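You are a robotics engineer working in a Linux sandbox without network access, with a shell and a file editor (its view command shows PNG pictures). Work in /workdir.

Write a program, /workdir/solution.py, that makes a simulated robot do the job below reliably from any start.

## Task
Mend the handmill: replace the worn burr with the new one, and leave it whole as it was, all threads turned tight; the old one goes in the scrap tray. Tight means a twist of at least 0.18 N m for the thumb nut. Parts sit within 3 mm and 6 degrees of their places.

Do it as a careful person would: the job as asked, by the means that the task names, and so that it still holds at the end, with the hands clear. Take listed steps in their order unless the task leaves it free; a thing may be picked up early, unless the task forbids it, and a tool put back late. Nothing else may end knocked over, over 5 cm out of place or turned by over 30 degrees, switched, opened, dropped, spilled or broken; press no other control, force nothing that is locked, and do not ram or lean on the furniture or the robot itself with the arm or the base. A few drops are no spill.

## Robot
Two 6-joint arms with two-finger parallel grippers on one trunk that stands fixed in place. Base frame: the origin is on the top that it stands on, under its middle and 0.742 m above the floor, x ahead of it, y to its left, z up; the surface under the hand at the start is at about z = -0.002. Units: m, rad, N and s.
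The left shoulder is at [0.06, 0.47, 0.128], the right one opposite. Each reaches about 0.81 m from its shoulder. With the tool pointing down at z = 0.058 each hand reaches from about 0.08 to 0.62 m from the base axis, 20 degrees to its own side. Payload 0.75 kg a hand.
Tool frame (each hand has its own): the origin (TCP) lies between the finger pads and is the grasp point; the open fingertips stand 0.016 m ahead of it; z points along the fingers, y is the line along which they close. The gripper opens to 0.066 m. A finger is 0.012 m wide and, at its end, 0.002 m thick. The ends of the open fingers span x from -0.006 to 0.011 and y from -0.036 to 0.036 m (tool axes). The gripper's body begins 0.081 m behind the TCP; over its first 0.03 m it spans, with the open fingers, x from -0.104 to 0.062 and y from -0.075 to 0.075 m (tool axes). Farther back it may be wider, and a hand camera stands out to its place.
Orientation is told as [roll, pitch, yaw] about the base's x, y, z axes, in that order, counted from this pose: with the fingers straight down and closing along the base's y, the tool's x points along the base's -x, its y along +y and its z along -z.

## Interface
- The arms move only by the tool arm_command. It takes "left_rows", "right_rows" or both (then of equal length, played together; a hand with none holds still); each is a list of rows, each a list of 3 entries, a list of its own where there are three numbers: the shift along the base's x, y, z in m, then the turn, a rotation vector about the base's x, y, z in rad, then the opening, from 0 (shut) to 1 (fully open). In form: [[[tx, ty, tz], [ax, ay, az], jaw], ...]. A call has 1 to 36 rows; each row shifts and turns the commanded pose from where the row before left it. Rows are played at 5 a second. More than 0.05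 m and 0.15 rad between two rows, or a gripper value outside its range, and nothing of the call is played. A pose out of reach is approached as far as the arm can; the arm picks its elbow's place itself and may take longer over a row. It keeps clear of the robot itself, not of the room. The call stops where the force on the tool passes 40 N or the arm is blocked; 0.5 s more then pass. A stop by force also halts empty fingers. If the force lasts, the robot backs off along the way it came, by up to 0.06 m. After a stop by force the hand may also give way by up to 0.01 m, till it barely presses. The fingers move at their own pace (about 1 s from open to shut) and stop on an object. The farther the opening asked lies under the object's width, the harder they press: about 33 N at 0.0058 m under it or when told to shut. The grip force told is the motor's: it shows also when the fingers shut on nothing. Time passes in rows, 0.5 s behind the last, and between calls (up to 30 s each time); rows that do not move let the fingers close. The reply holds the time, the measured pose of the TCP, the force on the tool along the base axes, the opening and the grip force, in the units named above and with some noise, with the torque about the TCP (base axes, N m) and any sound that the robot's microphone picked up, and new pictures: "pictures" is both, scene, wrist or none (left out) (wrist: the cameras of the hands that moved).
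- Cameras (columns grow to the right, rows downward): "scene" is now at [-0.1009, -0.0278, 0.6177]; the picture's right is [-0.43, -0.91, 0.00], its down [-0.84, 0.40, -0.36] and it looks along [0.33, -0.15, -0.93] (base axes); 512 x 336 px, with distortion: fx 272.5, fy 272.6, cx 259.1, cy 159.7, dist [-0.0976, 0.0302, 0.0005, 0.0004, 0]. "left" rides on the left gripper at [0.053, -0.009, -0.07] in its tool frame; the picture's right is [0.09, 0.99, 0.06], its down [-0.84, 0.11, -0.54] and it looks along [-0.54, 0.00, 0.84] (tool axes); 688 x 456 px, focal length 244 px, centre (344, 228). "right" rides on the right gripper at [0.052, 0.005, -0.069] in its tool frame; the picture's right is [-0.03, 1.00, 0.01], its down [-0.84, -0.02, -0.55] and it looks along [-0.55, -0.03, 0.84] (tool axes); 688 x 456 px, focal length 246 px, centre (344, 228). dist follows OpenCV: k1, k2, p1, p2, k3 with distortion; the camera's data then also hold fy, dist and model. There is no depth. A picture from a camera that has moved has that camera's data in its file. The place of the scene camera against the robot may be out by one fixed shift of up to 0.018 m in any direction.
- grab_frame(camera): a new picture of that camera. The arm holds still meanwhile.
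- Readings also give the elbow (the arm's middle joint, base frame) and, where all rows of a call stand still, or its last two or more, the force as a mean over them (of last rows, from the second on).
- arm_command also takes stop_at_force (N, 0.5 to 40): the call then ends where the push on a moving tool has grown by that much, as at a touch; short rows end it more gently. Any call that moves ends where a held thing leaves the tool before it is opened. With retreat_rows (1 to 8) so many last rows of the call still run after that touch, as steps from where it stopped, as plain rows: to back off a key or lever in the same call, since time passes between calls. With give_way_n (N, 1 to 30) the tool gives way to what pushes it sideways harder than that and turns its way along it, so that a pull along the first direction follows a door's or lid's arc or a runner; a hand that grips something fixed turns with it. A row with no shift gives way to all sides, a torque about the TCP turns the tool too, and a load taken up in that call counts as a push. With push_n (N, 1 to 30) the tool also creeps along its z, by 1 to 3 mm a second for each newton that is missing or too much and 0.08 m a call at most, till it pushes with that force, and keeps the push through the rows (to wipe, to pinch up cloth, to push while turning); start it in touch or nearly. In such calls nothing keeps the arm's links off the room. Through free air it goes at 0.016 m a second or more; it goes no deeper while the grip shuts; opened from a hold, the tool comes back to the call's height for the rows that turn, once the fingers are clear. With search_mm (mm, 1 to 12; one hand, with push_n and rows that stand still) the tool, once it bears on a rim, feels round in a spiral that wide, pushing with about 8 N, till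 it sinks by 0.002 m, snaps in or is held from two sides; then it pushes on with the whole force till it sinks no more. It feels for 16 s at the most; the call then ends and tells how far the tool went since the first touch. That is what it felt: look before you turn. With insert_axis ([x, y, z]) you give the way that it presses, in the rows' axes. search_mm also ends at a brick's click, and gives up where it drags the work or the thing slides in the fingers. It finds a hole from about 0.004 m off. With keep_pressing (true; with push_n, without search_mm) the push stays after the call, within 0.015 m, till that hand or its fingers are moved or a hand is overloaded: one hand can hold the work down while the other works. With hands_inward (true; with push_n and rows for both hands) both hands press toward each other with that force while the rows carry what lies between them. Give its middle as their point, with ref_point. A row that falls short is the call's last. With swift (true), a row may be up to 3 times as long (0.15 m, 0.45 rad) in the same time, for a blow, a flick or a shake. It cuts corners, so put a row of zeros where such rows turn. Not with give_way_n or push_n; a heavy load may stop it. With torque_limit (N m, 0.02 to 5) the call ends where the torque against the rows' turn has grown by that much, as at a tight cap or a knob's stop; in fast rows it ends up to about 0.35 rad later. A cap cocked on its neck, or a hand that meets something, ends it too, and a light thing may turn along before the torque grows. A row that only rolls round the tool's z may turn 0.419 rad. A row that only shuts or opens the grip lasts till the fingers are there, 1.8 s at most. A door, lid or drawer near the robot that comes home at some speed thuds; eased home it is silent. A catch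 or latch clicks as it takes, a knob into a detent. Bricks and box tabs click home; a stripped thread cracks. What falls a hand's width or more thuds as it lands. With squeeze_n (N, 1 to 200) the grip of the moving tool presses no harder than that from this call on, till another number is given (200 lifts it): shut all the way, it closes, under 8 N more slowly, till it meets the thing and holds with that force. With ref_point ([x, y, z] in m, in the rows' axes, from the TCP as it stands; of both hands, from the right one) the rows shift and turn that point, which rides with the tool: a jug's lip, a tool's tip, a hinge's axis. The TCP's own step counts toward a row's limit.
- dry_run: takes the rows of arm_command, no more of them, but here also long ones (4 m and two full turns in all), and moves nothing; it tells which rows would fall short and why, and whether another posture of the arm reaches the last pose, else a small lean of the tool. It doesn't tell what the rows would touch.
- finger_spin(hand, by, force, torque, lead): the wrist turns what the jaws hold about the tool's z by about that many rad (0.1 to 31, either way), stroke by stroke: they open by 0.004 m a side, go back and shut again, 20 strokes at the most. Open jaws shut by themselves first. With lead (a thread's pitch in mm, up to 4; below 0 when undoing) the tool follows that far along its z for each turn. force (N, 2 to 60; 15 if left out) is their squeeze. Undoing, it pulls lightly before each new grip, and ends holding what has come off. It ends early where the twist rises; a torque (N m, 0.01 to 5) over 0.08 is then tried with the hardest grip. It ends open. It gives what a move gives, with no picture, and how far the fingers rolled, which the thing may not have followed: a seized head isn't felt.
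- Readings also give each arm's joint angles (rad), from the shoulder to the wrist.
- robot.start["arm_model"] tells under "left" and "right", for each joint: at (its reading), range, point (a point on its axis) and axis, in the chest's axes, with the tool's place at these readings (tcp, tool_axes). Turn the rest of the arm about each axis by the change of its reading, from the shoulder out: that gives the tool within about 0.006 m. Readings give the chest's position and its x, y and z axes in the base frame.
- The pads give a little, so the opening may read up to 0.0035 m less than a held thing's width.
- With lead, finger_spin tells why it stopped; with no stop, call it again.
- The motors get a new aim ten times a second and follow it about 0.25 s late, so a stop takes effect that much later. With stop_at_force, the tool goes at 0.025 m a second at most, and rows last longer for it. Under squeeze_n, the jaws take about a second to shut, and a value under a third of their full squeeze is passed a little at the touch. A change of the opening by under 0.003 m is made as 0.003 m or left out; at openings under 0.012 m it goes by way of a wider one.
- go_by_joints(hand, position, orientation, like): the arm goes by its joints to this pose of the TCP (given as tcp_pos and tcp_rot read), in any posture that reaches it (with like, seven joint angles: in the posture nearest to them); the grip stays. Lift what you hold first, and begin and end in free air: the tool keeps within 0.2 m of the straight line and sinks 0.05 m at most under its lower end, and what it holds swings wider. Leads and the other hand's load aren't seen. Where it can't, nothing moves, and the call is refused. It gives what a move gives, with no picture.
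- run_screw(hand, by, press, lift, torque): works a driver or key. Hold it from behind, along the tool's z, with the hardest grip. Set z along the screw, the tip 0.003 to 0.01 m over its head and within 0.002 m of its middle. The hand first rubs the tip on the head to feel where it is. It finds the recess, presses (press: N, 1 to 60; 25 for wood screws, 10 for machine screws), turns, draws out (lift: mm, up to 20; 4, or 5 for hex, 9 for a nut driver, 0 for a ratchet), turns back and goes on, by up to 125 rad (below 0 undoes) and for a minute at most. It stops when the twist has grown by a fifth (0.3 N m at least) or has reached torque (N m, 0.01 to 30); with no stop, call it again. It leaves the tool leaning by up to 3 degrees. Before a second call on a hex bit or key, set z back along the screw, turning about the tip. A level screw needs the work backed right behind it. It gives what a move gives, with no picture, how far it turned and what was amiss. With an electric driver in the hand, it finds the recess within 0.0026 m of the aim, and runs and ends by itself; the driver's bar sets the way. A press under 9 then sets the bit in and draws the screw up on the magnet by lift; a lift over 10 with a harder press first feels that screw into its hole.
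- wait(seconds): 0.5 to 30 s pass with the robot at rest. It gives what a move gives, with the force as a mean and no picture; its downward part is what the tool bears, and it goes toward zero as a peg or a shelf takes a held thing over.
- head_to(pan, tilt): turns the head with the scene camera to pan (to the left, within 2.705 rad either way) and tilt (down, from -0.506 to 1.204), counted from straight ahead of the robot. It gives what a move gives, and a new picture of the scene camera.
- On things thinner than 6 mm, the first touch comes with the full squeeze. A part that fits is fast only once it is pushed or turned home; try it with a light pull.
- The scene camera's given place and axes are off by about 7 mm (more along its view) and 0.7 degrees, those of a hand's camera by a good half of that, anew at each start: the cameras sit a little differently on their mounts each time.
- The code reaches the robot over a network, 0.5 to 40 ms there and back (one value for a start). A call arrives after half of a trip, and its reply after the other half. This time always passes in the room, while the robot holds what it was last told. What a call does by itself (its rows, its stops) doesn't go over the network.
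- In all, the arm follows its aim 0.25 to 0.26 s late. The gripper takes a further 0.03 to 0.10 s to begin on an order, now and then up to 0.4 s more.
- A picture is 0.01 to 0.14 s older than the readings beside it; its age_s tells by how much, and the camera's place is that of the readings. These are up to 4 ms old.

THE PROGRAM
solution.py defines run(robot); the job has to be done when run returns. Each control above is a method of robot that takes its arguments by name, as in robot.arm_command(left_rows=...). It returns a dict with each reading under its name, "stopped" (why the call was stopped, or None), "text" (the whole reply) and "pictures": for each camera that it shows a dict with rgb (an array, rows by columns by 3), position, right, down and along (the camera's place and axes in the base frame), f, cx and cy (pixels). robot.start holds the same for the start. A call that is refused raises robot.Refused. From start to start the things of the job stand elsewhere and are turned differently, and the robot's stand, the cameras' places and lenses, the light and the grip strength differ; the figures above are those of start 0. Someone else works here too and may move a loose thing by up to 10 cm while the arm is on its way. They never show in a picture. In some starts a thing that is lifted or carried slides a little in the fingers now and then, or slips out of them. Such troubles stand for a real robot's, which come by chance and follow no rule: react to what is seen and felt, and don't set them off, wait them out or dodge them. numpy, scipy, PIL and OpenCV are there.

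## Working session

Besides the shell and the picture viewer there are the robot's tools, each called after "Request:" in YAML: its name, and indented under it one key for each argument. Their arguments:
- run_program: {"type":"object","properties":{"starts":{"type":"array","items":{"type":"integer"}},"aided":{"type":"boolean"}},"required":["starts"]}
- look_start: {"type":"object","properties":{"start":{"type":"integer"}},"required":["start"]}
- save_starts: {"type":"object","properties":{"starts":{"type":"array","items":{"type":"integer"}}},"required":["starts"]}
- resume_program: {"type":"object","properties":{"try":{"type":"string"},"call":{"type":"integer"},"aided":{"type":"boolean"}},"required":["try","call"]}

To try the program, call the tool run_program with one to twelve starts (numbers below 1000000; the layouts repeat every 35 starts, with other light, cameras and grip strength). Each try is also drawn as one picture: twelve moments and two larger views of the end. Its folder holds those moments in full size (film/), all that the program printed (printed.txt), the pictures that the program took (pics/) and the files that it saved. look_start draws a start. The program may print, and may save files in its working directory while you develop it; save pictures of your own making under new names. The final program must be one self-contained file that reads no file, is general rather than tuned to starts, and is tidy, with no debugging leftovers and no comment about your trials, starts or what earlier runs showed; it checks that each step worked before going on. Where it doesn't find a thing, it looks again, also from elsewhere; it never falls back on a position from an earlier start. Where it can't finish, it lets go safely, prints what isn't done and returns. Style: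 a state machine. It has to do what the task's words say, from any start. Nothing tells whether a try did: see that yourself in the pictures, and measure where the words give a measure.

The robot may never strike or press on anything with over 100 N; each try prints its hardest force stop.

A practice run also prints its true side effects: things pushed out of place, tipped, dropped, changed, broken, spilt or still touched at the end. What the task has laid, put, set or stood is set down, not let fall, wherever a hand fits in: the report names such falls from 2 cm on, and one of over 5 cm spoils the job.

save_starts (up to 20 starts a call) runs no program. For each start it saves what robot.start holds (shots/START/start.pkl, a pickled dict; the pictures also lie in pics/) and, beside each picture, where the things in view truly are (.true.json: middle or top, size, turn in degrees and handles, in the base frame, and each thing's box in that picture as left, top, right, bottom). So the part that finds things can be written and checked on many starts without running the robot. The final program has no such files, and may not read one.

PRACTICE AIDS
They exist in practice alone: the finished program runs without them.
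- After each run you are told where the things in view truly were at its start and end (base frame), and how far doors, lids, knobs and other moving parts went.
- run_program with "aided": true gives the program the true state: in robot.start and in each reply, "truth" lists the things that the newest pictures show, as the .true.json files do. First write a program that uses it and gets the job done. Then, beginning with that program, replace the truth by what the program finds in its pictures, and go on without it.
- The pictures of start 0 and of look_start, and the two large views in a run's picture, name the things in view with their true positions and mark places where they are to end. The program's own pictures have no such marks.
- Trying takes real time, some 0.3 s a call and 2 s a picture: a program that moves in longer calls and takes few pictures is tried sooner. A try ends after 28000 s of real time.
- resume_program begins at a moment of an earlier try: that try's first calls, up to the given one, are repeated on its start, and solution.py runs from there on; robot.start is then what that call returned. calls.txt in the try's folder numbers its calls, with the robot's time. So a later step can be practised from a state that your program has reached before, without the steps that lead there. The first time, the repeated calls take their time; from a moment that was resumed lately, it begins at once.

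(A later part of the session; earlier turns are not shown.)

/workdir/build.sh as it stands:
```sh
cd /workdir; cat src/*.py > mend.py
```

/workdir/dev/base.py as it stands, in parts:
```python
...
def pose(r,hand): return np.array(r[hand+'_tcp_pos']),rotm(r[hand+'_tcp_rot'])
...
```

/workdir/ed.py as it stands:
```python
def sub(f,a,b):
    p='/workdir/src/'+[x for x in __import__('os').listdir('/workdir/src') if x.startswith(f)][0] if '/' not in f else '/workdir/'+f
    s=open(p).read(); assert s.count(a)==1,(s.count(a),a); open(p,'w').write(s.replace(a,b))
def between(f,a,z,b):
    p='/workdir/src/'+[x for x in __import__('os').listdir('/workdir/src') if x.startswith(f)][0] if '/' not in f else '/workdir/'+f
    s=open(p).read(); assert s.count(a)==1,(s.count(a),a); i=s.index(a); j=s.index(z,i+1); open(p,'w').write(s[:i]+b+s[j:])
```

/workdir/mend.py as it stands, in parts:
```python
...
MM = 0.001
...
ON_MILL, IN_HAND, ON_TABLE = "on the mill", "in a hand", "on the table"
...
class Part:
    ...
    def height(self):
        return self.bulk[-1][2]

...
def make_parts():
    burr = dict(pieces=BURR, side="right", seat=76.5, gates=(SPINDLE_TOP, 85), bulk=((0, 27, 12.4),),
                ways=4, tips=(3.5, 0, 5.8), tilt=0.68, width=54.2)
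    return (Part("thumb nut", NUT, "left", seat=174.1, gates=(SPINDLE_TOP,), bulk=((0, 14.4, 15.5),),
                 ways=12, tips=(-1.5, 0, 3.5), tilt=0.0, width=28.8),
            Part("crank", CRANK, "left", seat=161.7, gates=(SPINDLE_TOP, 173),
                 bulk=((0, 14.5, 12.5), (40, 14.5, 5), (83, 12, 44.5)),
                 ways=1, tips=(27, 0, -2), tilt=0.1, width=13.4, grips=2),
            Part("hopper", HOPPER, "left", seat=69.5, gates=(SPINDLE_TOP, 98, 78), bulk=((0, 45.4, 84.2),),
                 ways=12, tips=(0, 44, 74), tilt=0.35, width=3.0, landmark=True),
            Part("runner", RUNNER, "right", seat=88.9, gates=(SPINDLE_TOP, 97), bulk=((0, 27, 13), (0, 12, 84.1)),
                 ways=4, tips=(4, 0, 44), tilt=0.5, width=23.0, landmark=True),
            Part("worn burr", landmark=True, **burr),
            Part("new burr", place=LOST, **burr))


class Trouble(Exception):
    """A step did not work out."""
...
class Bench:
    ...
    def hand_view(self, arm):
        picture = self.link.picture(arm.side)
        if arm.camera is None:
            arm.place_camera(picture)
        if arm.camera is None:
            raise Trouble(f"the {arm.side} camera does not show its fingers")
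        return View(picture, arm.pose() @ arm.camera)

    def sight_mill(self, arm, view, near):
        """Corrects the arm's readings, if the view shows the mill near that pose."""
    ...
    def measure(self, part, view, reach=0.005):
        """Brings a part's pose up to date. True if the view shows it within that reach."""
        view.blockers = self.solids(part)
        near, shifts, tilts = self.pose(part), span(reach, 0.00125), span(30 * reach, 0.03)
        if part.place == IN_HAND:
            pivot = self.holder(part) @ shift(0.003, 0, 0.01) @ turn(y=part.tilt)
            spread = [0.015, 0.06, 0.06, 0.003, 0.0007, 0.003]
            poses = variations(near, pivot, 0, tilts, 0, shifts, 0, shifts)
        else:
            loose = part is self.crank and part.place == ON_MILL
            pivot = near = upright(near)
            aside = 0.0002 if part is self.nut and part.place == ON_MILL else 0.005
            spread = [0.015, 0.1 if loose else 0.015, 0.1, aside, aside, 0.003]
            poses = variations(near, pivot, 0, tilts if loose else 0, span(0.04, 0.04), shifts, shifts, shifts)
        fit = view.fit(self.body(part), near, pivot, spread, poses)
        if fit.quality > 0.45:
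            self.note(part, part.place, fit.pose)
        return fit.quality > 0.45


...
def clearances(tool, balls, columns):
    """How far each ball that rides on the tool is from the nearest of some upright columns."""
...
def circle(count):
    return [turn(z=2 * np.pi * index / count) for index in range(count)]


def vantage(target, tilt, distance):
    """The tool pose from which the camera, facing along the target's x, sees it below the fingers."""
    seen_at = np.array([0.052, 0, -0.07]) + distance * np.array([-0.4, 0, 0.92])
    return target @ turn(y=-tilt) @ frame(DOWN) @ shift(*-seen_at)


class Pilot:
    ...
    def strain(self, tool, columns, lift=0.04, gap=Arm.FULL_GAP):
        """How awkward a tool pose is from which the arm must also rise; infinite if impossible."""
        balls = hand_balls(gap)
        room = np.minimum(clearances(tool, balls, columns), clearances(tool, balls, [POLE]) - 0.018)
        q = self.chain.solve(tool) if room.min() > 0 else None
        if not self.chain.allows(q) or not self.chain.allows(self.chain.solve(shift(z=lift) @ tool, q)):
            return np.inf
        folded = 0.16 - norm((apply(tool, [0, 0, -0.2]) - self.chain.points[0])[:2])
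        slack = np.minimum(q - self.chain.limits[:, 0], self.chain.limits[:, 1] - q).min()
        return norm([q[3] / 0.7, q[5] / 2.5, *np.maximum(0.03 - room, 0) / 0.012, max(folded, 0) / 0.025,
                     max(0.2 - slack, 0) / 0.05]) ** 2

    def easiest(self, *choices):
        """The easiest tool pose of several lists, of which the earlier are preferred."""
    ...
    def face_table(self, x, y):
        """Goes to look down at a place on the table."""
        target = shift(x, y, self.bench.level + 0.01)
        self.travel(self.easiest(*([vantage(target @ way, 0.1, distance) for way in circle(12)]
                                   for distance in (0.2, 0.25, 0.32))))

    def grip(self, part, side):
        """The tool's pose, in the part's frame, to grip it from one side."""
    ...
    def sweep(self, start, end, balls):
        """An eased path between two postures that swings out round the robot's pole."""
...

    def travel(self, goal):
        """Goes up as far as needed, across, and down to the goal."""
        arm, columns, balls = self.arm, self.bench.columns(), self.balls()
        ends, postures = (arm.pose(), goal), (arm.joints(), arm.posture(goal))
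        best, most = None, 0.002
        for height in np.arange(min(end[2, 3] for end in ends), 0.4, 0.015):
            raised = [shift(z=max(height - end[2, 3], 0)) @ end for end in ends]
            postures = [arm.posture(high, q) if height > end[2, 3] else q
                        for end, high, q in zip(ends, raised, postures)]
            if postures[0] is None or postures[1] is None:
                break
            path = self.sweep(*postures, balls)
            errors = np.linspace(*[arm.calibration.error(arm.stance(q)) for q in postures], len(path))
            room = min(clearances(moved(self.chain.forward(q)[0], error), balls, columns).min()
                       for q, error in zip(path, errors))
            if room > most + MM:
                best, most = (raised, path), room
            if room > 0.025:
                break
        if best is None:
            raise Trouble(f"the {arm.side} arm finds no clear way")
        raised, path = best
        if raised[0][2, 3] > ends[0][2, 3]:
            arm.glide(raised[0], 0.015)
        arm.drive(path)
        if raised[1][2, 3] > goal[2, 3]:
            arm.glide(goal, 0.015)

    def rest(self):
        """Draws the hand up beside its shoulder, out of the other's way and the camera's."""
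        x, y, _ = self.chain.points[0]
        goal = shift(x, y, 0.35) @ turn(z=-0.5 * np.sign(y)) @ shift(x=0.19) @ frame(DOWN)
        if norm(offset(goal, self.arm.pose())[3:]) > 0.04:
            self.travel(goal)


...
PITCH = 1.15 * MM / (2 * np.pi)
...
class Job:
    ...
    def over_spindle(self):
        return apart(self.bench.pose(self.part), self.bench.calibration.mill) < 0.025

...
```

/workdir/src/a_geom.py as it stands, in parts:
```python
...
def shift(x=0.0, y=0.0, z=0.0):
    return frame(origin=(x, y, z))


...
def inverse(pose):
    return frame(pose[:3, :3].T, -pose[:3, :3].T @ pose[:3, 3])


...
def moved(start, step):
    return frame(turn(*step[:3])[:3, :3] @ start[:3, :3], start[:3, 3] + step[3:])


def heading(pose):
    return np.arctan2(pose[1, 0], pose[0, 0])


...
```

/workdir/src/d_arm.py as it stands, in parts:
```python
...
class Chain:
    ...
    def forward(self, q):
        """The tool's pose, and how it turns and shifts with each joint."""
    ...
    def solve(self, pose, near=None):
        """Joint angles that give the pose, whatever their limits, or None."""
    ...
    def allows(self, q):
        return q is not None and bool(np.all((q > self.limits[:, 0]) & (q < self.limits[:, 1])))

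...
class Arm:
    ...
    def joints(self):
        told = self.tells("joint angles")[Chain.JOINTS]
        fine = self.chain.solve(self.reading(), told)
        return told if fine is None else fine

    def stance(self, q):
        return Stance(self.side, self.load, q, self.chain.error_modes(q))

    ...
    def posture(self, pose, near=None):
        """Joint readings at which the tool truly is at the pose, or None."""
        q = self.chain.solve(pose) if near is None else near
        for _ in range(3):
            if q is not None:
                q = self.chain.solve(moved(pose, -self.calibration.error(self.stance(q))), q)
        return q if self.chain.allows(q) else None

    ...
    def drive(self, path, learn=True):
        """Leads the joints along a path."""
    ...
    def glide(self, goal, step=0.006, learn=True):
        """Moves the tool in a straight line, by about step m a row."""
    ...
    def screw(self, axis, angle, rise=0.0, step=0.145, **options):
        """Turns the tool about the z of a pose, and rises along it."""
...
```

```bash
cd /workdir && cat src/f_job.py
```

```text
# ---------------------------------------------------------------------------- the job

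ASPECTS = ((0, 0.3, 0.25), (0.6, 0.25, 0.21), (-0.6, 0.25, 0.21), (0, 0.7, 0.2), (0, 0.05, 0.2))
TIGHT = 0.18
PITCH = 1.15 * MM / (2 * np.pi)
NUDGES = MM * np.array([(0, 0), (0, 0), (1.8, 0), (-1.8, 0), (0, 1.8), (0, -1.8),
                        (2.5, 2.5), (-2.5, -2.5), (2.5, -2.5), (-2.5, 2.5)])


class Job:
    """The state machine. Each state does one step, checks it, and returns the next state."""

    def __init__(self, robot):
        self.bench = bench = Bench(robot)
        self.pilots = {side: Pilot(bench, arm) for side, arm in bench.arms.items()}
        upper = [bench.nut, bench.crank, bench.hopper, bench.runner]
        self.moves = ([(part, ON_TABLE) for part in upper] + [(bench.worn, IN_TRAY)]
                      + [(part, ON_MILL) for part in [bench.new] + upper[::-1]])
        self.part, self.goal = bench.new, None
        self.grip = None
        self.troubles = self.inspections = 0

    @property
    def pilot(self):
        return self.pilots[self.part.side]

    @property
    def arm(self):
        return self.pilot.arm

    def run(self):
        state = self.survey
        while state:
            try:
                state = state()
            except Trouble as trouble:
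                print(f"Trouble: {trouble}.")
                self.troubles += 1
                if isinstance(trouble, Slipped):
                    self.bench.note(self.part, LOST, self.bench.pose(self.part))
                    self.arm.load = None
                state = self.recover if self.troubles <= 6 else self.give_up

    # States

    def survey(self):
        """Finds the mill, the tray and the new burr, and measures both arms against the mill."""
        bench = self.bench
        view = bench.spot_mill()
        spotted = bench.calibration.mill
        bench.map_table(view, spotted)
        for side in ("left", "right"):
            pilot, seen = self.take_turn(side), 0
            for aspect in ASPECTS:
                pilot.face_mill(*aspect)
                seen += bench.first_look(pilot.arm)
            if seen < 3:
                raise Trouble(f"the {side} camera does not make out the mill")
        bench.map_table(view, spotted)
        self.locate(bench.new)
        return self.choose

    def choose(self):
        """Turns to the next move."""
        if not self.moves:
            return self.inspect
        self.part, self.goal = self.moves[0]
        self.troubles = 0
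        self.take_turn(self.part.side)
        return self.seek if self.part is self.bench.crank and self.over_spindle() else self.approach

    def seek(self):
        """Looks for a part that may have moved: first on the mill, if it was there last."""
        bench, part = self.bench, self.part
        for aspect in ASPECTS[:3] if self.over_spindle() else ():
            self.pilot.face_mill(*aspect)
            if bench.find_on_spindle(part, self.look()):
                if part is bench.crank:
                    bench.runner.pose = turn(z=heading(part.pose))
                return self.approach
        self.locate(part)
        return self.approach

    def approach(self):
        """Brings the open fingers over the part and sees that it is still there."""
        part = self.part
        self.grip = self.pilot.plan_grip(part)
        if part is self.bench.nut and part.place == ON_MILL:
            self.grip = self.stroke(undoing=self.goal != ON_MILL)[0]
        self.arm.open(part.opening)
        self.pilot.travel(self.at_grip(self.hover()))
        if self.bench.measure(part, self.look(), 0.008):
            return self.take
        if not part.landmark:
            self.bench.note(part, LOST, self.bench.pose(part))
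        raise Trouble(f"the {part.name} is not where it was")

    def take(self):
        """Closes the fingers on the part."""
        bench, arm, part = self.bench, self.arm, self.part
        arm.settle(self.at_grip(self.hover() - 0.012), 2 * MM, 4 * MM)
        arm.glide(self.at_grip(0.008))
        if not bench.measure(part, self.look()):
            raise Trouble(f"the {part.name} is not between the fingers")
        if part is bench.nut and part.place == ON_MILL:
            return self.screw_down if self.goal == ON_MILL else self.unscrew
        if part.tips[2] < 0 and part.place != ON_MILL:
            arm.touch_down(self.at_grip(0.009))
        else:
            arm.settle(self.at_grip())
        self.squeeze()
        self.hold()
        return self.align if part is bench.crank and bench.nut.place == ON_MILL else self.lift

    def unscrew(self):
        """Undoes the nut stroke by stroke, until it follows a light pull."""
        bench, arm, nut = self.bench, self.arm, self.part
        angle = self.stroke(undoing=True)[1]
        for count in range(int(90 / angle)):
            self.regrip_nut(look=count % 3 == 2)
            arm.screw(bench.calibration.mill, angle, angle * PITCH)
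            nut.pose = shift(z=angle * PITCH) @ nut.pose
            low = arm.pose()
            arm.glide(shift(z=0.011) @ low, learn=False)
            if arm.pose()[2, 3] > low[2, 3] + 0.005:
                bench.note(nut, ON_MILL, arm.pose() @ inverse(self.grip))
                self.hold()
                return self.lift
            arm.glide(low, learn=False)
            arm.open(nut.opening)
            arm.roll(angle)
        raise Trouble("the thumb nut does not come off")

    def lift(self):
        """Draws the part straight up, off the spindle if it is on it."""
        rise = 0.04
        if self.over_spindle():
            rise = (SPINDLE_TOP + 20 - self.height()) * self.bench.unit
        goal = shift(z=rise) @ self.arm.pose()
        self.arm.glide(goal, learn=False)
        if self.arm.pose()[2, 3] < goal[2, 3] - 0.008 - 0.15 * rise:
            self.arm.glide(self.arm.pose(), learn=False)
            raise Trouble(f"the {self.part.name} does not come up")
        self.arm.settle(goal, 6 * MM, 6 * MM)
        self.see_load()
        return {ON_TABLE: self.park, IN_TRAY: self.scrap, ON_MILL: self.mount}[self.goal]

    def park(self):
        """Sets the part down on a bare place of the table."""
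        view = self.bench.scene()
        view.blockers = self.bench.solids()
        self.set_down(self.pilot.plan_parking(self.part, TableMap(view, self.bench.level)))
        return self.release

    def scrap(self):
        """Sets the worn burr down in the middle of the tray."""
        middle = shift(*self.locate_tray()[:2, 3], self.bench.level + 0.004)
        tools = [middle @ way @ inverse(self.part.pose) for way in circle(24)]
        self.set_down(self.pilot.easiest(tools) @ self.part.pose)
        return self.release

    def mount(self):
        """Threads the part on the spindle and feels it down to its seat."""
        bench, arm, part = self.bench, self.arm, self.part
        way = self.pilot.seating(part, inverse(part.pose), bench.columns())[1]
        if part is bench.nut:
            way = turn(z=heading(self.stroke(undoing=False)[0] @ part.pose))
        if part is bench.crank:
            way = turn(z=wrap(heading(bench.runner.pose), np.pi / 2))

        def tool(height, nudge=(0, 0)):
            return shift(*nudge) @ bench.on_spindle(height) @ way @ inverse(part.pose)

        self.pilot.travel(tool(SPINDLE_TOP + 20))
        for gate in part.gates:
            for nudge in NUDGES:
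                arm.settle(tool(gate + 10), 1.5 * MM, 3 * MM)
                self.see_load()
                arm.settle(tool(gate + 4, nudge), 0.8 * MM, 3 * MM)
                if part is bench.nut:
                    arm.glide(tool(gate - 7, NUDGES[self.troubles]), 0.003, learn=False)
                    return self.start_thread
                arm.glide(tool(gate - 12, nudge), 0.003, learn=False)
                if self.height() > gate - 5:
                    arm.wiggle(tool(gate - 12, nudge))
                if self.height() < gate - 4.5:
                    break
                arm.glide(shift(z=0.008) @ arm.pose(), learn=False)
            else:
                raise Trouble(f"the {part.name} does not go on")
        if self.height() > part.seat + 1.5:
            arm.wiggle(tool(part.seat - 5))
        return self.align if part is bench.crank else self.release

    def align(self):
        """Turns the crank to point the way it did."""
        for _ in range(3):
            askew = heading(inverse(self.bench.calibration.mill) @ self.bench.pose(self.part))
            if abs(askew) > 0.015:
                self.arm.screw(self.bench.calibration.mill, -askew, step=0.05)
        return self.release

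    def start_thread(self):
        """Gives the nut its first turn, and pulls lightly to feel that the thread has taken."""
        arm, angle = self.arm, self.stroke(undoing=False)[1]
        arm.screw(self.bench.calibration.mill, -angle, -angle * PITCH, torque_limit=0.2)
        low, height = arm.pose(), self.height()
        arm.glide(shift(z=0.011) @ low, learn=False)
        if arm.pose()[2, 3] > low[2, 3] + 0.005:
            raise Trouble("the thumb nut has not caught its thread")
        arm.glide(low, learn=False)
        arm.open(self.part.opening)
        self.bench.note(self.part, ON_MILL, self.bench.on_spindle(height))
        arm.roll(-angle)
        return self.screw_down

    def screw_down(self):
        """Runs the nut down stroke by stroke until it bears on the crank."""
        arm, nut = self.arm, self.part
        self.grip, angle = self.stroke(undoing=False)
        for count in range(int(90 / angle)):
            self.regrip_nut(look=count % 3 == 0)
            start = arm.joints()[5]
            bears = arm.screw(self.bench.calibration.mill, -angle, -angle * PITCH, torque_limit=0.1)
            turned = start - arm.joints()[5]
            nut.pose = shift(z=-turned * PITCH) @ nut.pose
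            arm.open(nut.opening)
            arm.roll(-turned)
            if bears and self.height() < nut.seat + 3:
                return self.tighten
        raise Trouble("the thumb nut does not come to bear")

    def tighten(self):
        """Turns the nut on in small steps until its twist is well over what is asked."""
        def twist():
            self.arm.screw(self.bench.calibration.mill, -0.025)
            return self.arm.twist()

        friction = np.median([twist() for _ in range(7)])
        self.regrip_nut(look=True)
        twists, most = [0, 0], 0
        while most < 1.75 * TIGHT and len(twists) < 30:
            twists.append(twist() - friction)
            most = max(most, np.mean(twists[-3:]))
        if most < 1.35 * TIGHT:
            raise Trouble("the thumb nut is not tight yet")
        print(f"The thumb nut took a twist of {most:.2f} N m.")
        return self.release

    def release(self):
        """Lets go of the part and lifts the fingers over it."""
        arm, part = self.arm, self.part
        arm.glide(arm.pose(), learn=False)
        self.bench.note(part, self.goal, self.bench.pose(part))
        arm.open(part.opening)
        arm.glide(shift(z=self.hover()) @ arm.pose())
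        return self.check

    def check(self):
        """Sees that the part stays where it belongs."""
        bench, part = self.bench, self.part
        if not bench.measure(part, self.look(), 0.008):
            bench.note(part, LOST, bench.pose(part))
            raise Trouble(f"the {part.name} did not stay where it was put")
        if part.place == ON_MILL and not self.seated(part):
            raise Trouble(f"the {part.name} is not on its seat")
        if part.place == IN_TRAY and apart(self.locate_tray(), part.pose) > 0.028:
            raise Trouble(f"the {part.name} is not in the scrap tray")
        self.moves.pop(0)
        return self.choose

    def inspect(self):
        """Looks the whole mill over. The crank may have turned along with the nut."""
        bench = self.bench
        self.part, self.moves = bench.crank, [(bench.crank, ON_MILL), (bench.nut, ON_MILL)]
        self.seek()
        if self.seated(bench.crank):
            self.moves = []
            return self.finish
        self.inspections += 1
        return self.approach if self.inspections < 3 else self.finish

    def recover(self):
        """Gets the hand clear and takes the move up again."""
        if self.goal is None:
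            return self.survey
        if self.arm.load:
            return self.lift
        self.back_off()
        return self.seek if self.part.place == LOST else self.approach

    def give_up(self):
        """Sets down what the hand holds, and lets go."""
        self.goal = ON_TABLE
        with suppress(Trouble):
            if self.arm.load:
                self.lift()
                self.park()
                self.release()
        with suppress(Trouble):
            if self.arm.load:
                self.arm.touch_down(self.arm.pose(), 0.3)
        with suppress(Trouble):
            self.back_off()
        return self.finish

    def finish(self):
        """Draws both hands back and tells how things stand."""
        for pilot in self.pilots.values():
            with suppress(Trouble):
                pilot.rest()
        for part, goal in self.moves:
            print(f"Not done: putting the {part.name} {goal}; it is {part.place}.")
        if not self.moves:
            print("The handmill is mended.")

    # Steps that the states share

    def take_turn(self, side):
        for pilot in self.pilots.values():
            if pilot.arm.side != side or self.goal is None:
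                pilot.rest()
        return self.pilots[side]

    def back_off(self):
        self.arm.open(self.part.opening)
        self.arm.glide(shift(z=0.03) @ self.arm.pose(), learn=False)

    def look(self):
        view = self.bench.hand_view(self.arm)
        if self.over_spindle():
            self.bench.sight_mill(self.arm, view, self.bench.calibration.mill)
        return view

    def locate(self, part):
        """Looks for a part on the table: where it was last, where the scene camera suggests, and then all over."""
        bench, pilot = self.bench, self.pilots[part.side]
        side = np.sign(pilot.chain.points[0, 1])

        def guesses():
            if self.goal:
                yield bench.pose(part)[:2, 3]
                pilot.rest()
            for head in HEAD_POSES[0], HEAD_POSES[1 + (side > 0)]:
                for fit in bench.candidates(part, bench.scene(head), (0.2, 0), (0.24, 0.42))[:2]:
                    yield fit.pose[:2, 3]
            yield from product((0.3, 0.12), side * np.array([0.12, 0.28]))

        for guess in guesses():
            try:
                pilot.face_table(*guess)
            except Trouble:
                continue
            view = bench.hand_view(pilot.arm)
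            for half, enough in ((0, 0.6), (0.12, SURE)):
                fits = bench.candidates(part, view, guess, (half, half))
                if fits and fits[0].quality > enough:
                    return bench.note(part, ON_TABLE, fits[0].pose)
        raise Trouble(f"the {part.name} is not to be seen")

    def locate_tray(self):
        bench = self.bench
        for head in (None, *HEAD_POSES):
            if head:
                view = bench.scene(head)
                view.blockers = bench.solids()
                bench.tray = TableMap(view, bench.level + 0.012).tray()
            if bench.tray is not None:
                self.pilot.face_table(*bench.tray[:2, 3])
                view = bench.hand_view(self.arm)
                view.blockers = bench.solids()
                bench.tray = TableMap(view, bench.level + 0.014).tray()
            if bench.tray is not None:
                return bench.tray
        raise Trouble("the scrap tray is not to be seen")

    def hover(self):
        """The rise from the grip that takes the fingertips well over the part."""
        return (self.part.height - self.part.tips[2] + 20) * self.bench.unit

    def at_grip(self, rise=0.0):
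        pose = self.bench.pose(self.part)
        return frame((upright(pose) @ self.grip)[:3, :3], (pose @ self.grip)[:3, 3] + [0, 0, rise])

    def height(self):
        """The height of the part's foot, in the mill's mm."""
        return (self.bench.pose(self.part)[2, 3] - self.bench.level) / self.bench.unit

    def over_spindle(self):
        return apart(self.bench.pose(self.part), self.bench.calibration.mill) < 0.025

    def seated(self, part):
        bench = self.bench
        off, droop = (3.6 * MM, 0.17) if part is bench.crank and bench.nut.place != ON_MILL else (2.8 * MM, 0.07)
        askew = wrap(heading(part.pose), 2 * np.pi / part.ways) if part in (bench.new, bench.crank) else 0
        return norm(part.pose[:3, 3]) < off and lean(part.pose) < droop and abs(askew) < 0.07

    def squeeze(self):
        self.arm.shut()
        slack = self.part.width * self.bench.unit - self.arm.gap()
        if not -1.5 * MM < slack < 4.5 * MM or self.arm.gap() < 0.3 * MM:
            raise Trouble(f"the fingers missed the {self.part.name}")

    def hold(self):
        """Notes the part as held, in the middle between the pads."""
        part = self.part
        self.bench.note(part, IN_HAND, self.bench.pose(part))
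        part.pose = shift(y=-(part.pose @ self.grip)[1, 3]) @ part.pose
        part.landmark, self.arm.load = False, part

    def see_load(self):
        """Measures how the part sits in the fingers."""
        view = self.look()
        if not self.bench.measure(self.part, view):
            self.bench.measure(self.part, view, 0.015)

    def set_down(self, pose):
        """Lowers the part at a pose until what is under it holds the hand back."""
        arm, part = self.arm, self.part
        self.pilot.travel(shift(z=0.03) @ pose @ inverse(part.pose))
        self.see_load()
        arm.touch_down(shift(z=0.01) @ pose @ inverse(part.pose))

    def stroke(self, undoing):
        """The grip on the nut from which the wrist has the longest free turn, and that turn."""
        bench, pilot = self.bench, self.pilot
        seat, columns = bench.on_spindle(bench.nut.seat), bench.columns(bench.nut, bench.crank)
        angles = pilot.chain.bearing(seat[:3, 3]) - heading(seat) + span(2.8, 0.1)
        grips = [pilot.grip(bench.nut, turn(z=angle)) for angle in angles]
        barred = [-1, *np.flatnonzero([pilot.strain(seat @ grip, columns) == np.inf for grip in grips]), len(grips)]
        first, last = max(zip(np.add(barred, 1), np.subtract(barred[1:], 1)), key=lambda run: run[1] - run[0])
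        if last - first < 10:
            raise Trouble("there is no room to turn the thumb nut")
        return grips[first if undoing else last], angles[last] - angles[first]

    def regrip_nut(self, look):
        nut = self.part
        if look:
            self.bench.measure(nut, self.look())
        nut.pose = shift(z=np.clip(nut.pose[2, 3], 0, (SPINDLE_TOP - nut.seat) * self.bench.unit))
        self.arm.settle(self.at_grip())
        self.squeeze()


def run(robot):
    Job(robot).run()
```

```bash
cd /workdir && cat ed.py && cat dev/wrap.py && cat t.sh r.sh && cat dev/off.py && cat dev/t_plan.py && ls . dev runs 2>/dev/null | head -150
```

```text
def sub(f,a,b):
    p='/workdir/src/'+[x for x in __import__('os').listdir('/workdir/src') if x.startswith(f)][0] if '/' not in f else '/workdir/'+f
    s=open(p).read(); assert s.count(a)==1,(s.count(a),a); open(p,'w').write(s.replace(a,b))
def between(f,a,z,b):
    p='/workdir/src/'+[x for x in __import__('os').listdir('/workdir/src') if x.startswith(f)][0] if '/' not in f else '/workdir/'+f
    s=open(p).read(); assert s.count(a)==1,(s.count(a),a); i=s.index(a); j=s.index(z,i+1); open(p,'w').write(s[:i]+b+s[j:])
"""dev wrapper: logs calls, prints traces, saves checkpoints"""
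import sys; sys.path.insert(0,'/workdir/dev'); sys.path.insert(0,'/workdir')
import mend, pickle, time, os, shutil, copy
from mend import *
from base import Log, truth, extra
np.set_printoptions(precision=1,suppress=True,linewidth=190)
TN={'thumb nut':'thumb','crank':'crank','hopper':'brass','runner':'runner','worn burr':'worn','new burr':'new'}
class G: n=0; pic=None; f=None; job=None; views=None; first=None
def say(*a): print(G.n,*a,file=G.f,flush=True)
def sp(p): return f"{p[:3,3]*1e3} r{np.degrees(Rotation.from_matrix(p[:3,:3]).as_euler('xyz'))}"
def patch(cls,name):
    def deco(fn):
        old=getattr(cls,name); setattr(cls,name,lambda s,*a,**k: fn(old,s,*a,**k))
    return deco
@patch(Link,'call')
def _(old,s,name,**k):
    G.n+=1; r=old(s,name,**k)
    if r.get('pictures'): G.pic=r
    x=[l for l in extra(r) if 'stops so far' not in l] if name=='arm_command' else 0
    if x: say('   !',x)
    return r
def keep(view,body,fit,tag):
    if G.views and fit.pose is not None: pickle.dump((G.n,tag,fit.quality,view.project(apply(fit.pose,view.outline(body,fit.pose)[0]))),G.views); G.views.flush()
@patch(View,'fit')
def _(old,s,body,*a,**k):
    G.fit=old(s,body,*a,**k); G.body=body; return G.fit
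def anchor(b):
    t=G.first; return b.calibration.mill[:3,3]-[*t['centre'][:2],t['foot_top_z'][0]-69.5*b.unit] if t else None
@patch(Bench,'sight_mill')
def _(old,s,arm,view,near):
    p=inverse(s.calibration.mill)@arm.pose(); vp=view.pose; ok=old(s,arm,view,near); q=inverse(s.calibration.mill)@arm.pose()
    v2=copy.copy(view); v2.pose=vp; keep(v2,G.body,G.fit,'mill')
    raw=inverse(G.fit.pose)@vp@inverse(arm.camera) if G.fit.pose is not None else p
    say(f'   mill {arm.side[0]} q{G.fit.quality:.2f} raw',offset(raw,p)*1e3,'took',offset(q,p)*1e3,f'unit {s.unit*1e3:.3f} yaw {np.degrees(heading(s.calibration.mill)):.1f}',s.calibration.mill[:3,3]*1e3); return ok
@patch(Bench,'measure')
def _(old,s,part,view,*a,**k):
    p=s.pose(part); ok=old(s,part,view,*a,**k); q=s.pose(part); keep(view,G.body,G.fit,part.name); t=truth(G.pic,TN[part.name]); e=''
    if t and G.first: e=f"ERR {(apply(q,np.array([40*(part.name=='crank'),0,part.height/2])*s.unit)-anchor(s)-t['centre'])*1e3} yaw {np.degrees(wrap(heading(q)-np.radians(t['yaw']),6.283/part.ways)):.0f} tilt {np.degrees(lean(q)):.0f}/{t['tilt']}"
    say(f'   {part.name} {part.place} q{G.fit.quality:.2f} d',offset(q,p)*1e3,sp(part.pose),e); return ok
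@patch(Bench,'candidates')
def _(old,s,part,view,*a):
    r=old(s,part,view,*a); say('   cand',part.name,[(round(float(f.quality),2),f.pose[:3,3]*1e3) for f in r[:3]])
    for f in r[:1]: keep(view,s.body(part),f,'cand')
    return r
@patch(TableMap,'tray')
def _(old,s,*a):
    r=old(s,*a); say('   tray',r is not None and sp(r)); return r
@patch(Arm,'shut')
def _(old,s): old(s); say('   shut',s.gap(),s.tells('grasp_force'))
@patch(Arm,'settle')
def _(old,s,goal,*a,**k):
    n=G.n; old(s,goal,*a,**k); say('   settle',G.n-n,offset(s.pose(),goal)*1e3)
@patch(Arm,'glide')
def _(old,s,goal,*a,**k):
    old(s,goal,*a,**k)
    if k.get('learn') is False: say('   push',offset(s.pose(),goal)*1e3,'F',s.tells('ft_force'),f'h {G.job.height():.1f}')
@patch(Arm,'screw')
def _(old,s,*a,**k):
    r=old(s,*a,**k); say(f'   screw {r} q6 {s.joints()[5]:.3f} twist {s.twist():.2f} gap {s.gap()}',(inverse(s.pose())@G.job.bench.on_spindle(183))[:3,3]*1e3,s.tells('ft_force')); return r
STATES='survey choose seek approach take unscrew lift park scrap mount align start_thread screw_down tighten release check inspect recover give_up finish'.split()
def state(name):
    old=getattr(Job,name)
    def new(s):
        say(name.upper(),s.part.name,f'clock {s.bench.link.readings["clock"]} cpu {time.process_time():.0f} wall {time.time()-G.t0:.0f}')
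        link=s.bench.link; r,rd=link.robot,link.readings; link.robot=None; link.readings={k:v for k,v in rd.items() if k!='pictures'}
        pickle.dump((G.n,name,s,G.first),G.ck); G.ck.flush(); link.robot,link.readings=r,rd
        return old(s)
    setattr(Job,name,new)
for n in STATES:
    if hasattr(Job,n): state(n)
def checkpoints(run):
    import glob; f=open(glob.glob('/workdir/runs/'+run+'*')[0]+'/ck.pkl','rb')
    while True:
        try: yield pickle.load(f)
        except EOFError: return
def go(robot,resume=None,log=True,until=None):
    G.f=open('trace.txt','w'); G.ck=open('ck.pkl','wb'); G.views=open('views.pkl','wb'); G.t0=time.time()
    if log: robot=Log(robot)
    if resume:
        n,name,job,G.first=[c for c in checkpoints(resume[0]) if c[0]==resume[1]][-1]; G.job=job
        job.bench.link.robot=robot; job.bench.link.readings={**job.bench.link.readings,**robot.start}; first=getattr(job,resume[2] if len(resume)>2 else name)
        for p,q in zip(job.bench.parts,make_parts()):
            for k,v in vars(q).items():
                if k not in('landmark','place','pose'): setattr(p,k,v)
        keepsurvey=Job.survey
        def once(s): Job.survey=keepsurvey; return first
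        Job.survey=once
    else:
        G.first=truth(robot.start,'brass'); G.job=job=Job(robot)
    job.run(); say('END',f'cpu {time.process_time():.0f} wall {time.time()-G.t0:.0f}')
#!/bin/sh
# t.sh run from to : compact trace
awk -v a=$2 -v b=$3 '$1>=a && $1<=b' runs/$1*/trace.txt | sed -E 's/ +/ /g; s/\[ /[/g; s/ \]/]/g; s/ took \[[^]]*\]//; s/ cpu.*//; s/ yaw -?[0-9.]+ \[.*//; s/(on the mill|in a hand|on the table|in the scrap tray) //' | cut -c1-150
#!/bin/sh
# r.sh run lines max : trace before each RECOVER
./t.sh $1 0 9999 | sed -E 's/ d \[[^]]*\]//' | grep -B$2 -m${3:-9} RECOVER
"""offline: at(run,call) -> job with that call's readings, view"""
import sys; sys.path.insert(0,'/workdir/dev'); sys.path.insert(0,'/workdir')
from lg import *; from base import truth
import mend; from mend import *
from functools import cache
np.set_printoptions(precision=1,suppress=True,linewidth=190)
load=cache(load)
@cache
def cks(run):
    f=open(glob.glob('/workdir/runs/'+run+'*')[0]+'/ck.pkl','rb'); out=[]
    while True:
        try: out.append(pickle.load(f))
        except EOFError: return out
def at(run,call,after=True):
    import copy
    L=load(run); c=([c for c in cks(run) if c[0]>=call]+cks(run)[-1:])[0] if after else [c for c in cks(run) if c[0]<call][-1]
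    job=copy.deepcopy(c[2]); b=job.bench; j=call
    for p,q in zip(b.parts,make_parts()):
        for k,v in vars(q).items():
            if k not in('landmark','place','pose'): setattr(p,k,v)
    while 'left_tcp_pos' not in L[j][2]: j-=1
    b.link.readings=L[j][2]; view=None
    if L[call][2].get('pictures'):
        side=list(L[call][2]['pictures'])[0]; P=pic(L[call],side)
        view=View(P,b.scene_error@camera_pose(P) if side=='scene' else b.arms[side].pose()@b.arms[side].camera)
    return job,b,view
"""kinematic dry run of the planner on all layouts"""
import sys,pickle,time,os; sys.path.insert(0,'/workdir/dev'); sys.path.insert(0,'/workdir')
from mend import *; from dims import D; from crop import tile
np.set_printoptions(precision=2,suppress=True,linewidth=190)
class Fake:
    class Refused(Exception): pass
    def __init__(s,st): s.start=st; s.r=dict(st); s.ch={h:Chain(st,h) for h in('left','right')}; s.rows=0
    def head_to(s,**k): return s.r
    def arm_command(s,**k):
        for h in s.ch:
            for d,w,j in k.get(h+'_rows',[]):
                assert norm(d)<.05 and norm(w)<.15,(d,w); s.rows+=1
                T=moved(frame(Rotation.from_euler('xyz',s.r[h+'_tcp_rot']).as_matrix()@DOWN,s.r[h+'_tcp_pos']),np.r_[w,d]); q=np.array(s.r[h+'_joint angles']); q[Chain.JOINTS]=s.ch[h].solve(T,q[Chain.JOINTS])
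                s.r.update({h+'_tcp_pos':T[:3,3],h+'_tcp_rot':Rotation.from_matrix(T[:3,:3]@DOWN).as_euler('xyz'),h+'_joint angles':q,h+'_finger_gap':max(j*.066,.02),'stopped':None,'text':''})
        return s.r
M=pickle.load(open('/tmp/m.pkl','rb')); ims=[]
for s in eval(sys.argv[1]):
    st=pickle.load(open(f'/workdir/shots/{s}/start.pkl','rb')); job=Job(Fake(st)); b=job.bench; T=D[s]; z=T['leaflet']['foot_top_z'][0]; t=time.time()
    b.calibration.start_at(shift(*T['brass hopper']['centre'][:2],z)@turn(z=np.radians(T['brass hopper']['yaw']))); b.calibration.unit=(T['brass hopper']['foot_top_z'][1]-z)/153.7
    v=b.scene(); b.map_table(v,M[s]); b.note(b.new,ON_TABLE,shift(*T['new burr']['centre'][:2],z)@turn(z=np.radians(T['new burr']['yaw']))); o=[]; what='survey'
    try:
        for side in('left','right'):
            pilot=job.take_turn(side)
            for what in (0, 0.3, 0.25), (0.6, 0.25, 0.21), (-0.6, 0.25, 0.21), (0, 0.7, 0.2), (0, 0.05, 0.2): pilot.face_mill(*what)
        what='overview'; pilot.face_table(*b.new.pose[:2,3])
        for part,goal in job.moves:
            job.part,job.goal=part,goal; what=part.name,goal; pilot=job.take_turn(part.side); arm=pilot.arm; job.grip=pilot.plan_grip(part); arm.open(part.opening)
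            if part is b.new:
                m=TableMap(v,z); im=cv2.resize(v.colours(m.points)[...,::-1].astype(np.uint8),None,fx=1,fy=1)
                for x,y,r,top in b.columns(): cv2.circle(im,(int((y+.52)/.004),int((x+.08)/.004)),int(r/.004),(255,0,0) if top<.1 else (0,0,255))
                cv2.imwrite(f'/tmp/plan{s}.png',im[::-1,::-1])
            if part is b.nut and goal!=ON_MILL: job.grip,a=job.stroke(True); o.append(f'stroke {a:.1f}')
            pilot.travel(job.at_grip(job.hover())); arm.settle(job.at_grip()); s0=(arm.joints()[3:]*10).astype(int); job.hold()
            arm.glide(shift(z=(203-job.height())*b.unit if job.over_spindle() else .04)@arm.pose())
            if goal==ON_TABLE: v.blockers=b.solids(); P=pilot.plan_parking(part,TableMap(v,z))
            elif goal==IN_TRAY: pilot.face_table(*b.tray[:2,3]); P=pilot.easiest([shift(*b.tray[:2,3],z+.004)@w@inverse(part.pose) for w in circle(24)])@part.pose
            else: P=b.on_spindle(part.seat)@pilot.seating(part,inverse(part.pose),b.columns())[1]
            pilot.travel(shift(z=.03 if goal!=ON_MILL else (203-part.seat)*b.unit)@P@inverse(part.pose)); arm.settle(P@inverse(part.pose)); s1=(arm.joints()[3:]*10).astype(int)
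            o.append(f'{part.name[:3]} {s0 if 'burr' in part.name else ''}{s1 if 'burr' in part.name else ''}'+(f'{P[:2,3]}' if goal==ON_TABLE else '')); b.note(part,goal,P); arm.open(part.opening); arm.glide(shift(z=job.hover())@arm.pose())
    except Trouble as e: o.append(f'FAIL {what} {e}')
    print(s,*o,f'rows {job.bench.link.robot.rows} t{time.time()-t:.0f}',flush=True)
.:
__pycache__
build.sh
crop.py
dev
ed.py
mend.py
o.py
pics
pr.py
r.sh
runs
shots
solution.py
src
start0
t.sh
tr.py
truth_all.txt
v.py

dev:
__pycache__
an1.py
ba0.py
ba1.py
ba2.py
base.py
crude.py
dims.py
e2.py
e3.py
fing0.py
g0.pkl
g1.pkl
geo.py
kin.py
lg.py
mill0.py
off.py
sol_dev.py
sys2.py
sys3.py
t_map.py
t_plan.py
t_scene.py
th0.pkl
v004.pkl
wrap.py

runs:
003_start0
004_start0
005_start0
006_start0
007_start0
008_start0
009_start0
010_start0
011_start0
011_start1
011_start2
012_start0
013_start0
014_start0
015_start0
016_start0
017_start0
018_start0
019_start0
020_start0
020_start5
021_start0
021_start5
022_start0
022_start5
023_start0
024_start5
025_start5
026_start1
026_start2
026_start3
026_start4
026_start6
026_start7
027_start6
028_start20
```

```bash
cd /workdir && cat > /tmp/e1.py <<'EOF'
from ed import *
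# 1
sub('f','''        view = self.bench.hand_view(self.arm)
        if self.over_spindle():
            self.bench.sight_mill(self.arm, view, self.bench.calibration.mill)
        return view
''','''        """A view from the hand, set right by the mill unless the refitted hopper covers that."""
        bench = self.bench
        view = bench.hand_view(self.arm)
        if self.over_spindle() and (bench.hopper.landmark or bench.hopper.place != ON_MILL):
            bench.sight_mill(self.arm, view, bench.calibration.mill)
        return view
''')
sub('e','aside = 0.0002 if part is self.nut','aside = 0.001 if part is self.nut')
# 2
sub('f','''            askew = heading(inverse(self.bench.calibration.mill) @ self.bench.pose(self.part))
            if abs(askew) > 0.015:''','''            askew = heading(inverse(self.bench.calibration.mill) @ self.bench.pose(self.part)) - CRANK_LEAD
            if abs(askew) > 0.01:''')
sub('f','''        """Turns the crank to point the way it did."""''','''        """Turns the crank to point the way it did, less what the nut will drag it along."""''')
sub('f','TIGHT = 0.18\n','TIGHT = 0.18\nCRANK_LEAD = 0.03\n')
sub('f','abs(askew) < 0.07','abs(askew) < 0.085')
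# 3
sub('f','''            arm.screw(bench.calibration.mill, angle, angle * PITCH)
''','''            gently = 0.0 if count else 0.5
            if gently:
                arm.screw(bench.calibration.mill, gently, step=0.03)
            arm.screw(bench.calibration.mill, angle - gently, angle * PITCH)
''')
# 4
sub('f','len(twists) < 30','len(twists) < 38')
# 5
sub('b','tips=(27, 0, -2), tilt=0.1,','tips=(27, 0, -2), tilt=0.2,')
sub('b','return self.bulk[-1][2]','return max(top for x, _, top in self.bulk if not x)')
sub('e','''        q = self.chain.solve(tool) if room.min() > 0 else None
        if not self.chain.allows(q) or not self.chain.allows(self.chain.solve(shift(z=lift) @ tool, q)):
            return np.inf
''','''        q = self.arm.posture(tool) if room.min() > 0 else None
        if q is None or self.arm.posture(shift(z=lift) @ tool, q) is None:
            return np.inf
''')
# 6
between('e','    def travel(self, goal):','    def rest(self):','''    def travel(self, goal):
        """Goes up as far as needed, across, and down to the goal."""
        arm, columns, balls = self.arm, self.bench.columns(), self.balls()
        start = arm.pose()
        ends, postures = [start, goal], [arm.joints(), arm.posture(goal)]
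        if postures[1] is None:
            raise Trouble(f"the {arm.side} arm cannot reach there")
        best, most = None, 0.002
        for height in np.arange(min(start[2, 3], goal[2, 3]), 0.4, 0.015):
            for index, end in enumerate(ends):
                raised = shift(z=height - end[2, 3]) @ end
                q = arm.posture(raised, postures[index]) if height > end[2, 3] else None
                if q is not None:
                    ends[index], postures[index] = raised, q
            path = self.sweep(*postures, balls)
            errors = np.linspace(*[arm.calibration.error(arm.stance(q)) for q in postures], len(path))
            room = min(clearances(moved(self.chain.forward(q)[0], error), balls, columns).min()
                       for q, error in zip(path, errors))
            if room > most + MM:
                best, most = (*ends, path), room
            if room > 0.025:
                break
        if best is None:
            raise Trouble(f"the {arm.side} arm finds no clear way")
        first, last, path = best
        if first is not start:
            arm.glide(first, 0.015)
        arm.drive(path)
        if last is not goal:
            arm.glide(goal, 0.015)

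''')
# 7
sub('e','''        target = shift(x, y, self.bench.level + 0.01)
        self.travel(self.easiest(*([vantage(target @ way, 0.1, distance) for way in circle(12)]
                                   for distance in (0.2, 0.25, 0.32))))
''','''        target = shift(x, y, self.bench.level + 0.01)
        beyond, distances = (0.07, (0.25, 0.32)) if self.arm.load else (0.0, (0.2, 0.25, 0.32))
        self.travel(self.easiest(*([vantage(target @ way @ shift(x=beyond), 0.1, distance) for way in circle(12)]
                                   for distance in distances)))
''')
sub('e','''"""Goes to look down at a place on the table."""''','''"""Goes to look down at a place on the table, past what the hand holds."""''')
EOF
python3 /tmp/e1.py 2>&1 || (cd /workdir && PYTHONPATH=/workdir python3 /tmp/e1.py); sh build.sh; cat dev/t_map.py; ls /tmp/m.pkl; cat dev/base.py; cat tr.py
```

```text
import sys,pickle,time,os; sys.path.insert(0,'/workdir/dev'); sys.path.insert(0,'/workdir')
from mend import *; from dims import D; from crop import tile
np.set_printoptions(precision=2,suppress=True,linewidth=170)
P=make_parts(); mill=Body(MILL_BASE+[(p,at+[0,0,x.seat]) for x in P[:5] for p,at in x.pieces]); ims=[]
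M=pickle.load(open('/tmp/m.pkl','rb')) if os.path.exists('/tmp/m.pkl') else {}
for s in range(35):
    st=pickle.load(open(f'/workdir/shots/{s}/start.pkl','rb')); p=st['pictures']['scene']; v=View(p,camera_pose(p))
    if s not in M: M[s]=v.search(mill,np.array([.17,0.03,0]),(.07,.13),1)[0].pose
    v.blockers=[(mill,M[s])]; t=time.time(); m=TableMap(v,M[s][2,3]+.01); T=m.tray(); b=m.bare; tr=D[s].get('scrap tray')
    off=M[s][:2,3]-D[s]['brass hopper']['centre'][:2]
    print(s,None if T is None or not tr else ((T[:2,3]-off-tr['centre'][:2])*1e3,np.round(np.degrees(wrap(heading(T)-np.radians(tr['yaw']),np.pi)))),np.array(getattr(m,'dbg',0)),round(time.time()-t,1))
    im=v.colours(m.points)[...,::-1].astype(np.uint8).copy(); im[b]=im[b]*.5+[100,60,0]; ims.append(im[::-1,::-1].copy())
pickle.dump(M,open('/tmp/m.pkl','wb')); tile(ims,6)
/tmp/m.pkl
import numpy as np, cv2, pickle, time, os
from scipy.spatial.transform import Rotation as Rot
R0=np.diag([-1.,1,-1])
def rotm(rpy): return Rot.from_euler('xyz',rpy).as_matrix()@R0
def rpy(R): return Rot.from_matrix(R@R0.T).as_euler('xyz')
np.set_printoptions(precision=4,suppress=True,linewidth=160)
class Log:
    def __init__(s,robot):
        s._r=robot; s.start=robot.start; s.Refused=robot.Refused; s.n=0; s.last=robot.start
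        s.f=open('log.pkl','wb'); s._put('start',{},robot.start)
    def _put(s,name,kw,r):
        q=dict(r); q['pictures']={c:{k:(cv2.imencode('.png',v)[1] if k=='rgb' else v) for k,v in p.items()} for c,p in (r.get('pictures') or {}).items()}
        pickle.dump((name,kw,q),s.f); s.f.flush()
    def __getattr__(s,name):
        def call(**kw):
            r=getattr(s._r,name)(**kw); s.n+=1; s._put(name,kw,r)
            if 'left_tcp_pos' in r: s.last=r
            return r
        return call
def pose(r,hand): return np.array(r[hand+'_tcp_pos']),rotm(r[hand+'_tcp_rot'])
def extra(r):
    return [l for l in r['text'].split('\n') if not l.startswith(('left_','right_','chest','head pan','clock','left joints','right joints'))]
class Arm:
    def __init__(s,robot,hand):
        s.r=robot; s.h=hand; s.p,s.R=pose(robot.last,hand); s.jaw=1.0 if robot.last[hand+'_grasp_force']<3 else 0.0
    def sync(s): s.p,s.R=pose(s.r.last,s.h)
    def show(s,r,tag=''):
        p,R=pose(r,s.h)
        print(s.r.n,tag,s.h[0],'p',p,'err',np.round((p-s.p)*1000,1),np.round(np.degrees(Rot.from_matrix(R@s.R.T).as_rotvec()),1),'F',r[s.h+'_ft_force'],r[s.h+'_moment'],'gap',r[s.h+'_finger_gap'],r[s.h+'_grasp_force'],r['stopped'] or '',extra(r) or '')
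    def move(s,p=None,R=None,jaw=None,pic=None,step=0.03,hold=0,tag='',**kw):
        p=s.p if p is None else np.array(p,float); R=s.R if R is None else R
        if jaw is not None: s.jaw=jaw
        d=p-s.p; w=Rot.from_matrix(R@s.R.T).as_rotvec()
        n=min(36-hold,int(max(np.linalg.norm(d)/step,np.linalg.norm(w)/0.12))+1)
        rows=[[list(d/n),list(w/n),s.jaw]]*n+[[[0,0,0],[0,0,0],s.jaw]]*hold
        if pic: kw['pictures']=pic
        r=s.r.arm_command(**{s.h+'_rows':rows},**kw)
        s.p,s.R=p,R
        s.show(r,tag)
        return r
def truth(r,name):
    for t in r.get('truth') or []:
        if t['name'].startswith(name) and 'centre' in t: return t
def ptruth(r,*names):
    for n in names:
        t=truth(r,n)
        if t: print('    T',n,t['centre'],t['yaw'],t['tilt'],t['foot_top_z'])
import sys; sys.path.insert(0,'/workdir/dev')
from lg import *
from base import truth
# usage: tr.py run from to name...   prints truth where it changes
L=load(sys.argv[1]); last=None
for i in range(int(sys.argv[2]),min(int(sys.argv[3]),len(L))):
    r=L[i][2]
    s=[(n,[round(x*1e3) for x in t['centre']],t['yaw'],t['tilt']) for n in sys.argv[4:] for t in [truth(r,n)] if t]
    if s and s!=last: print(i,L[i][0][:4],s); last=s
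```

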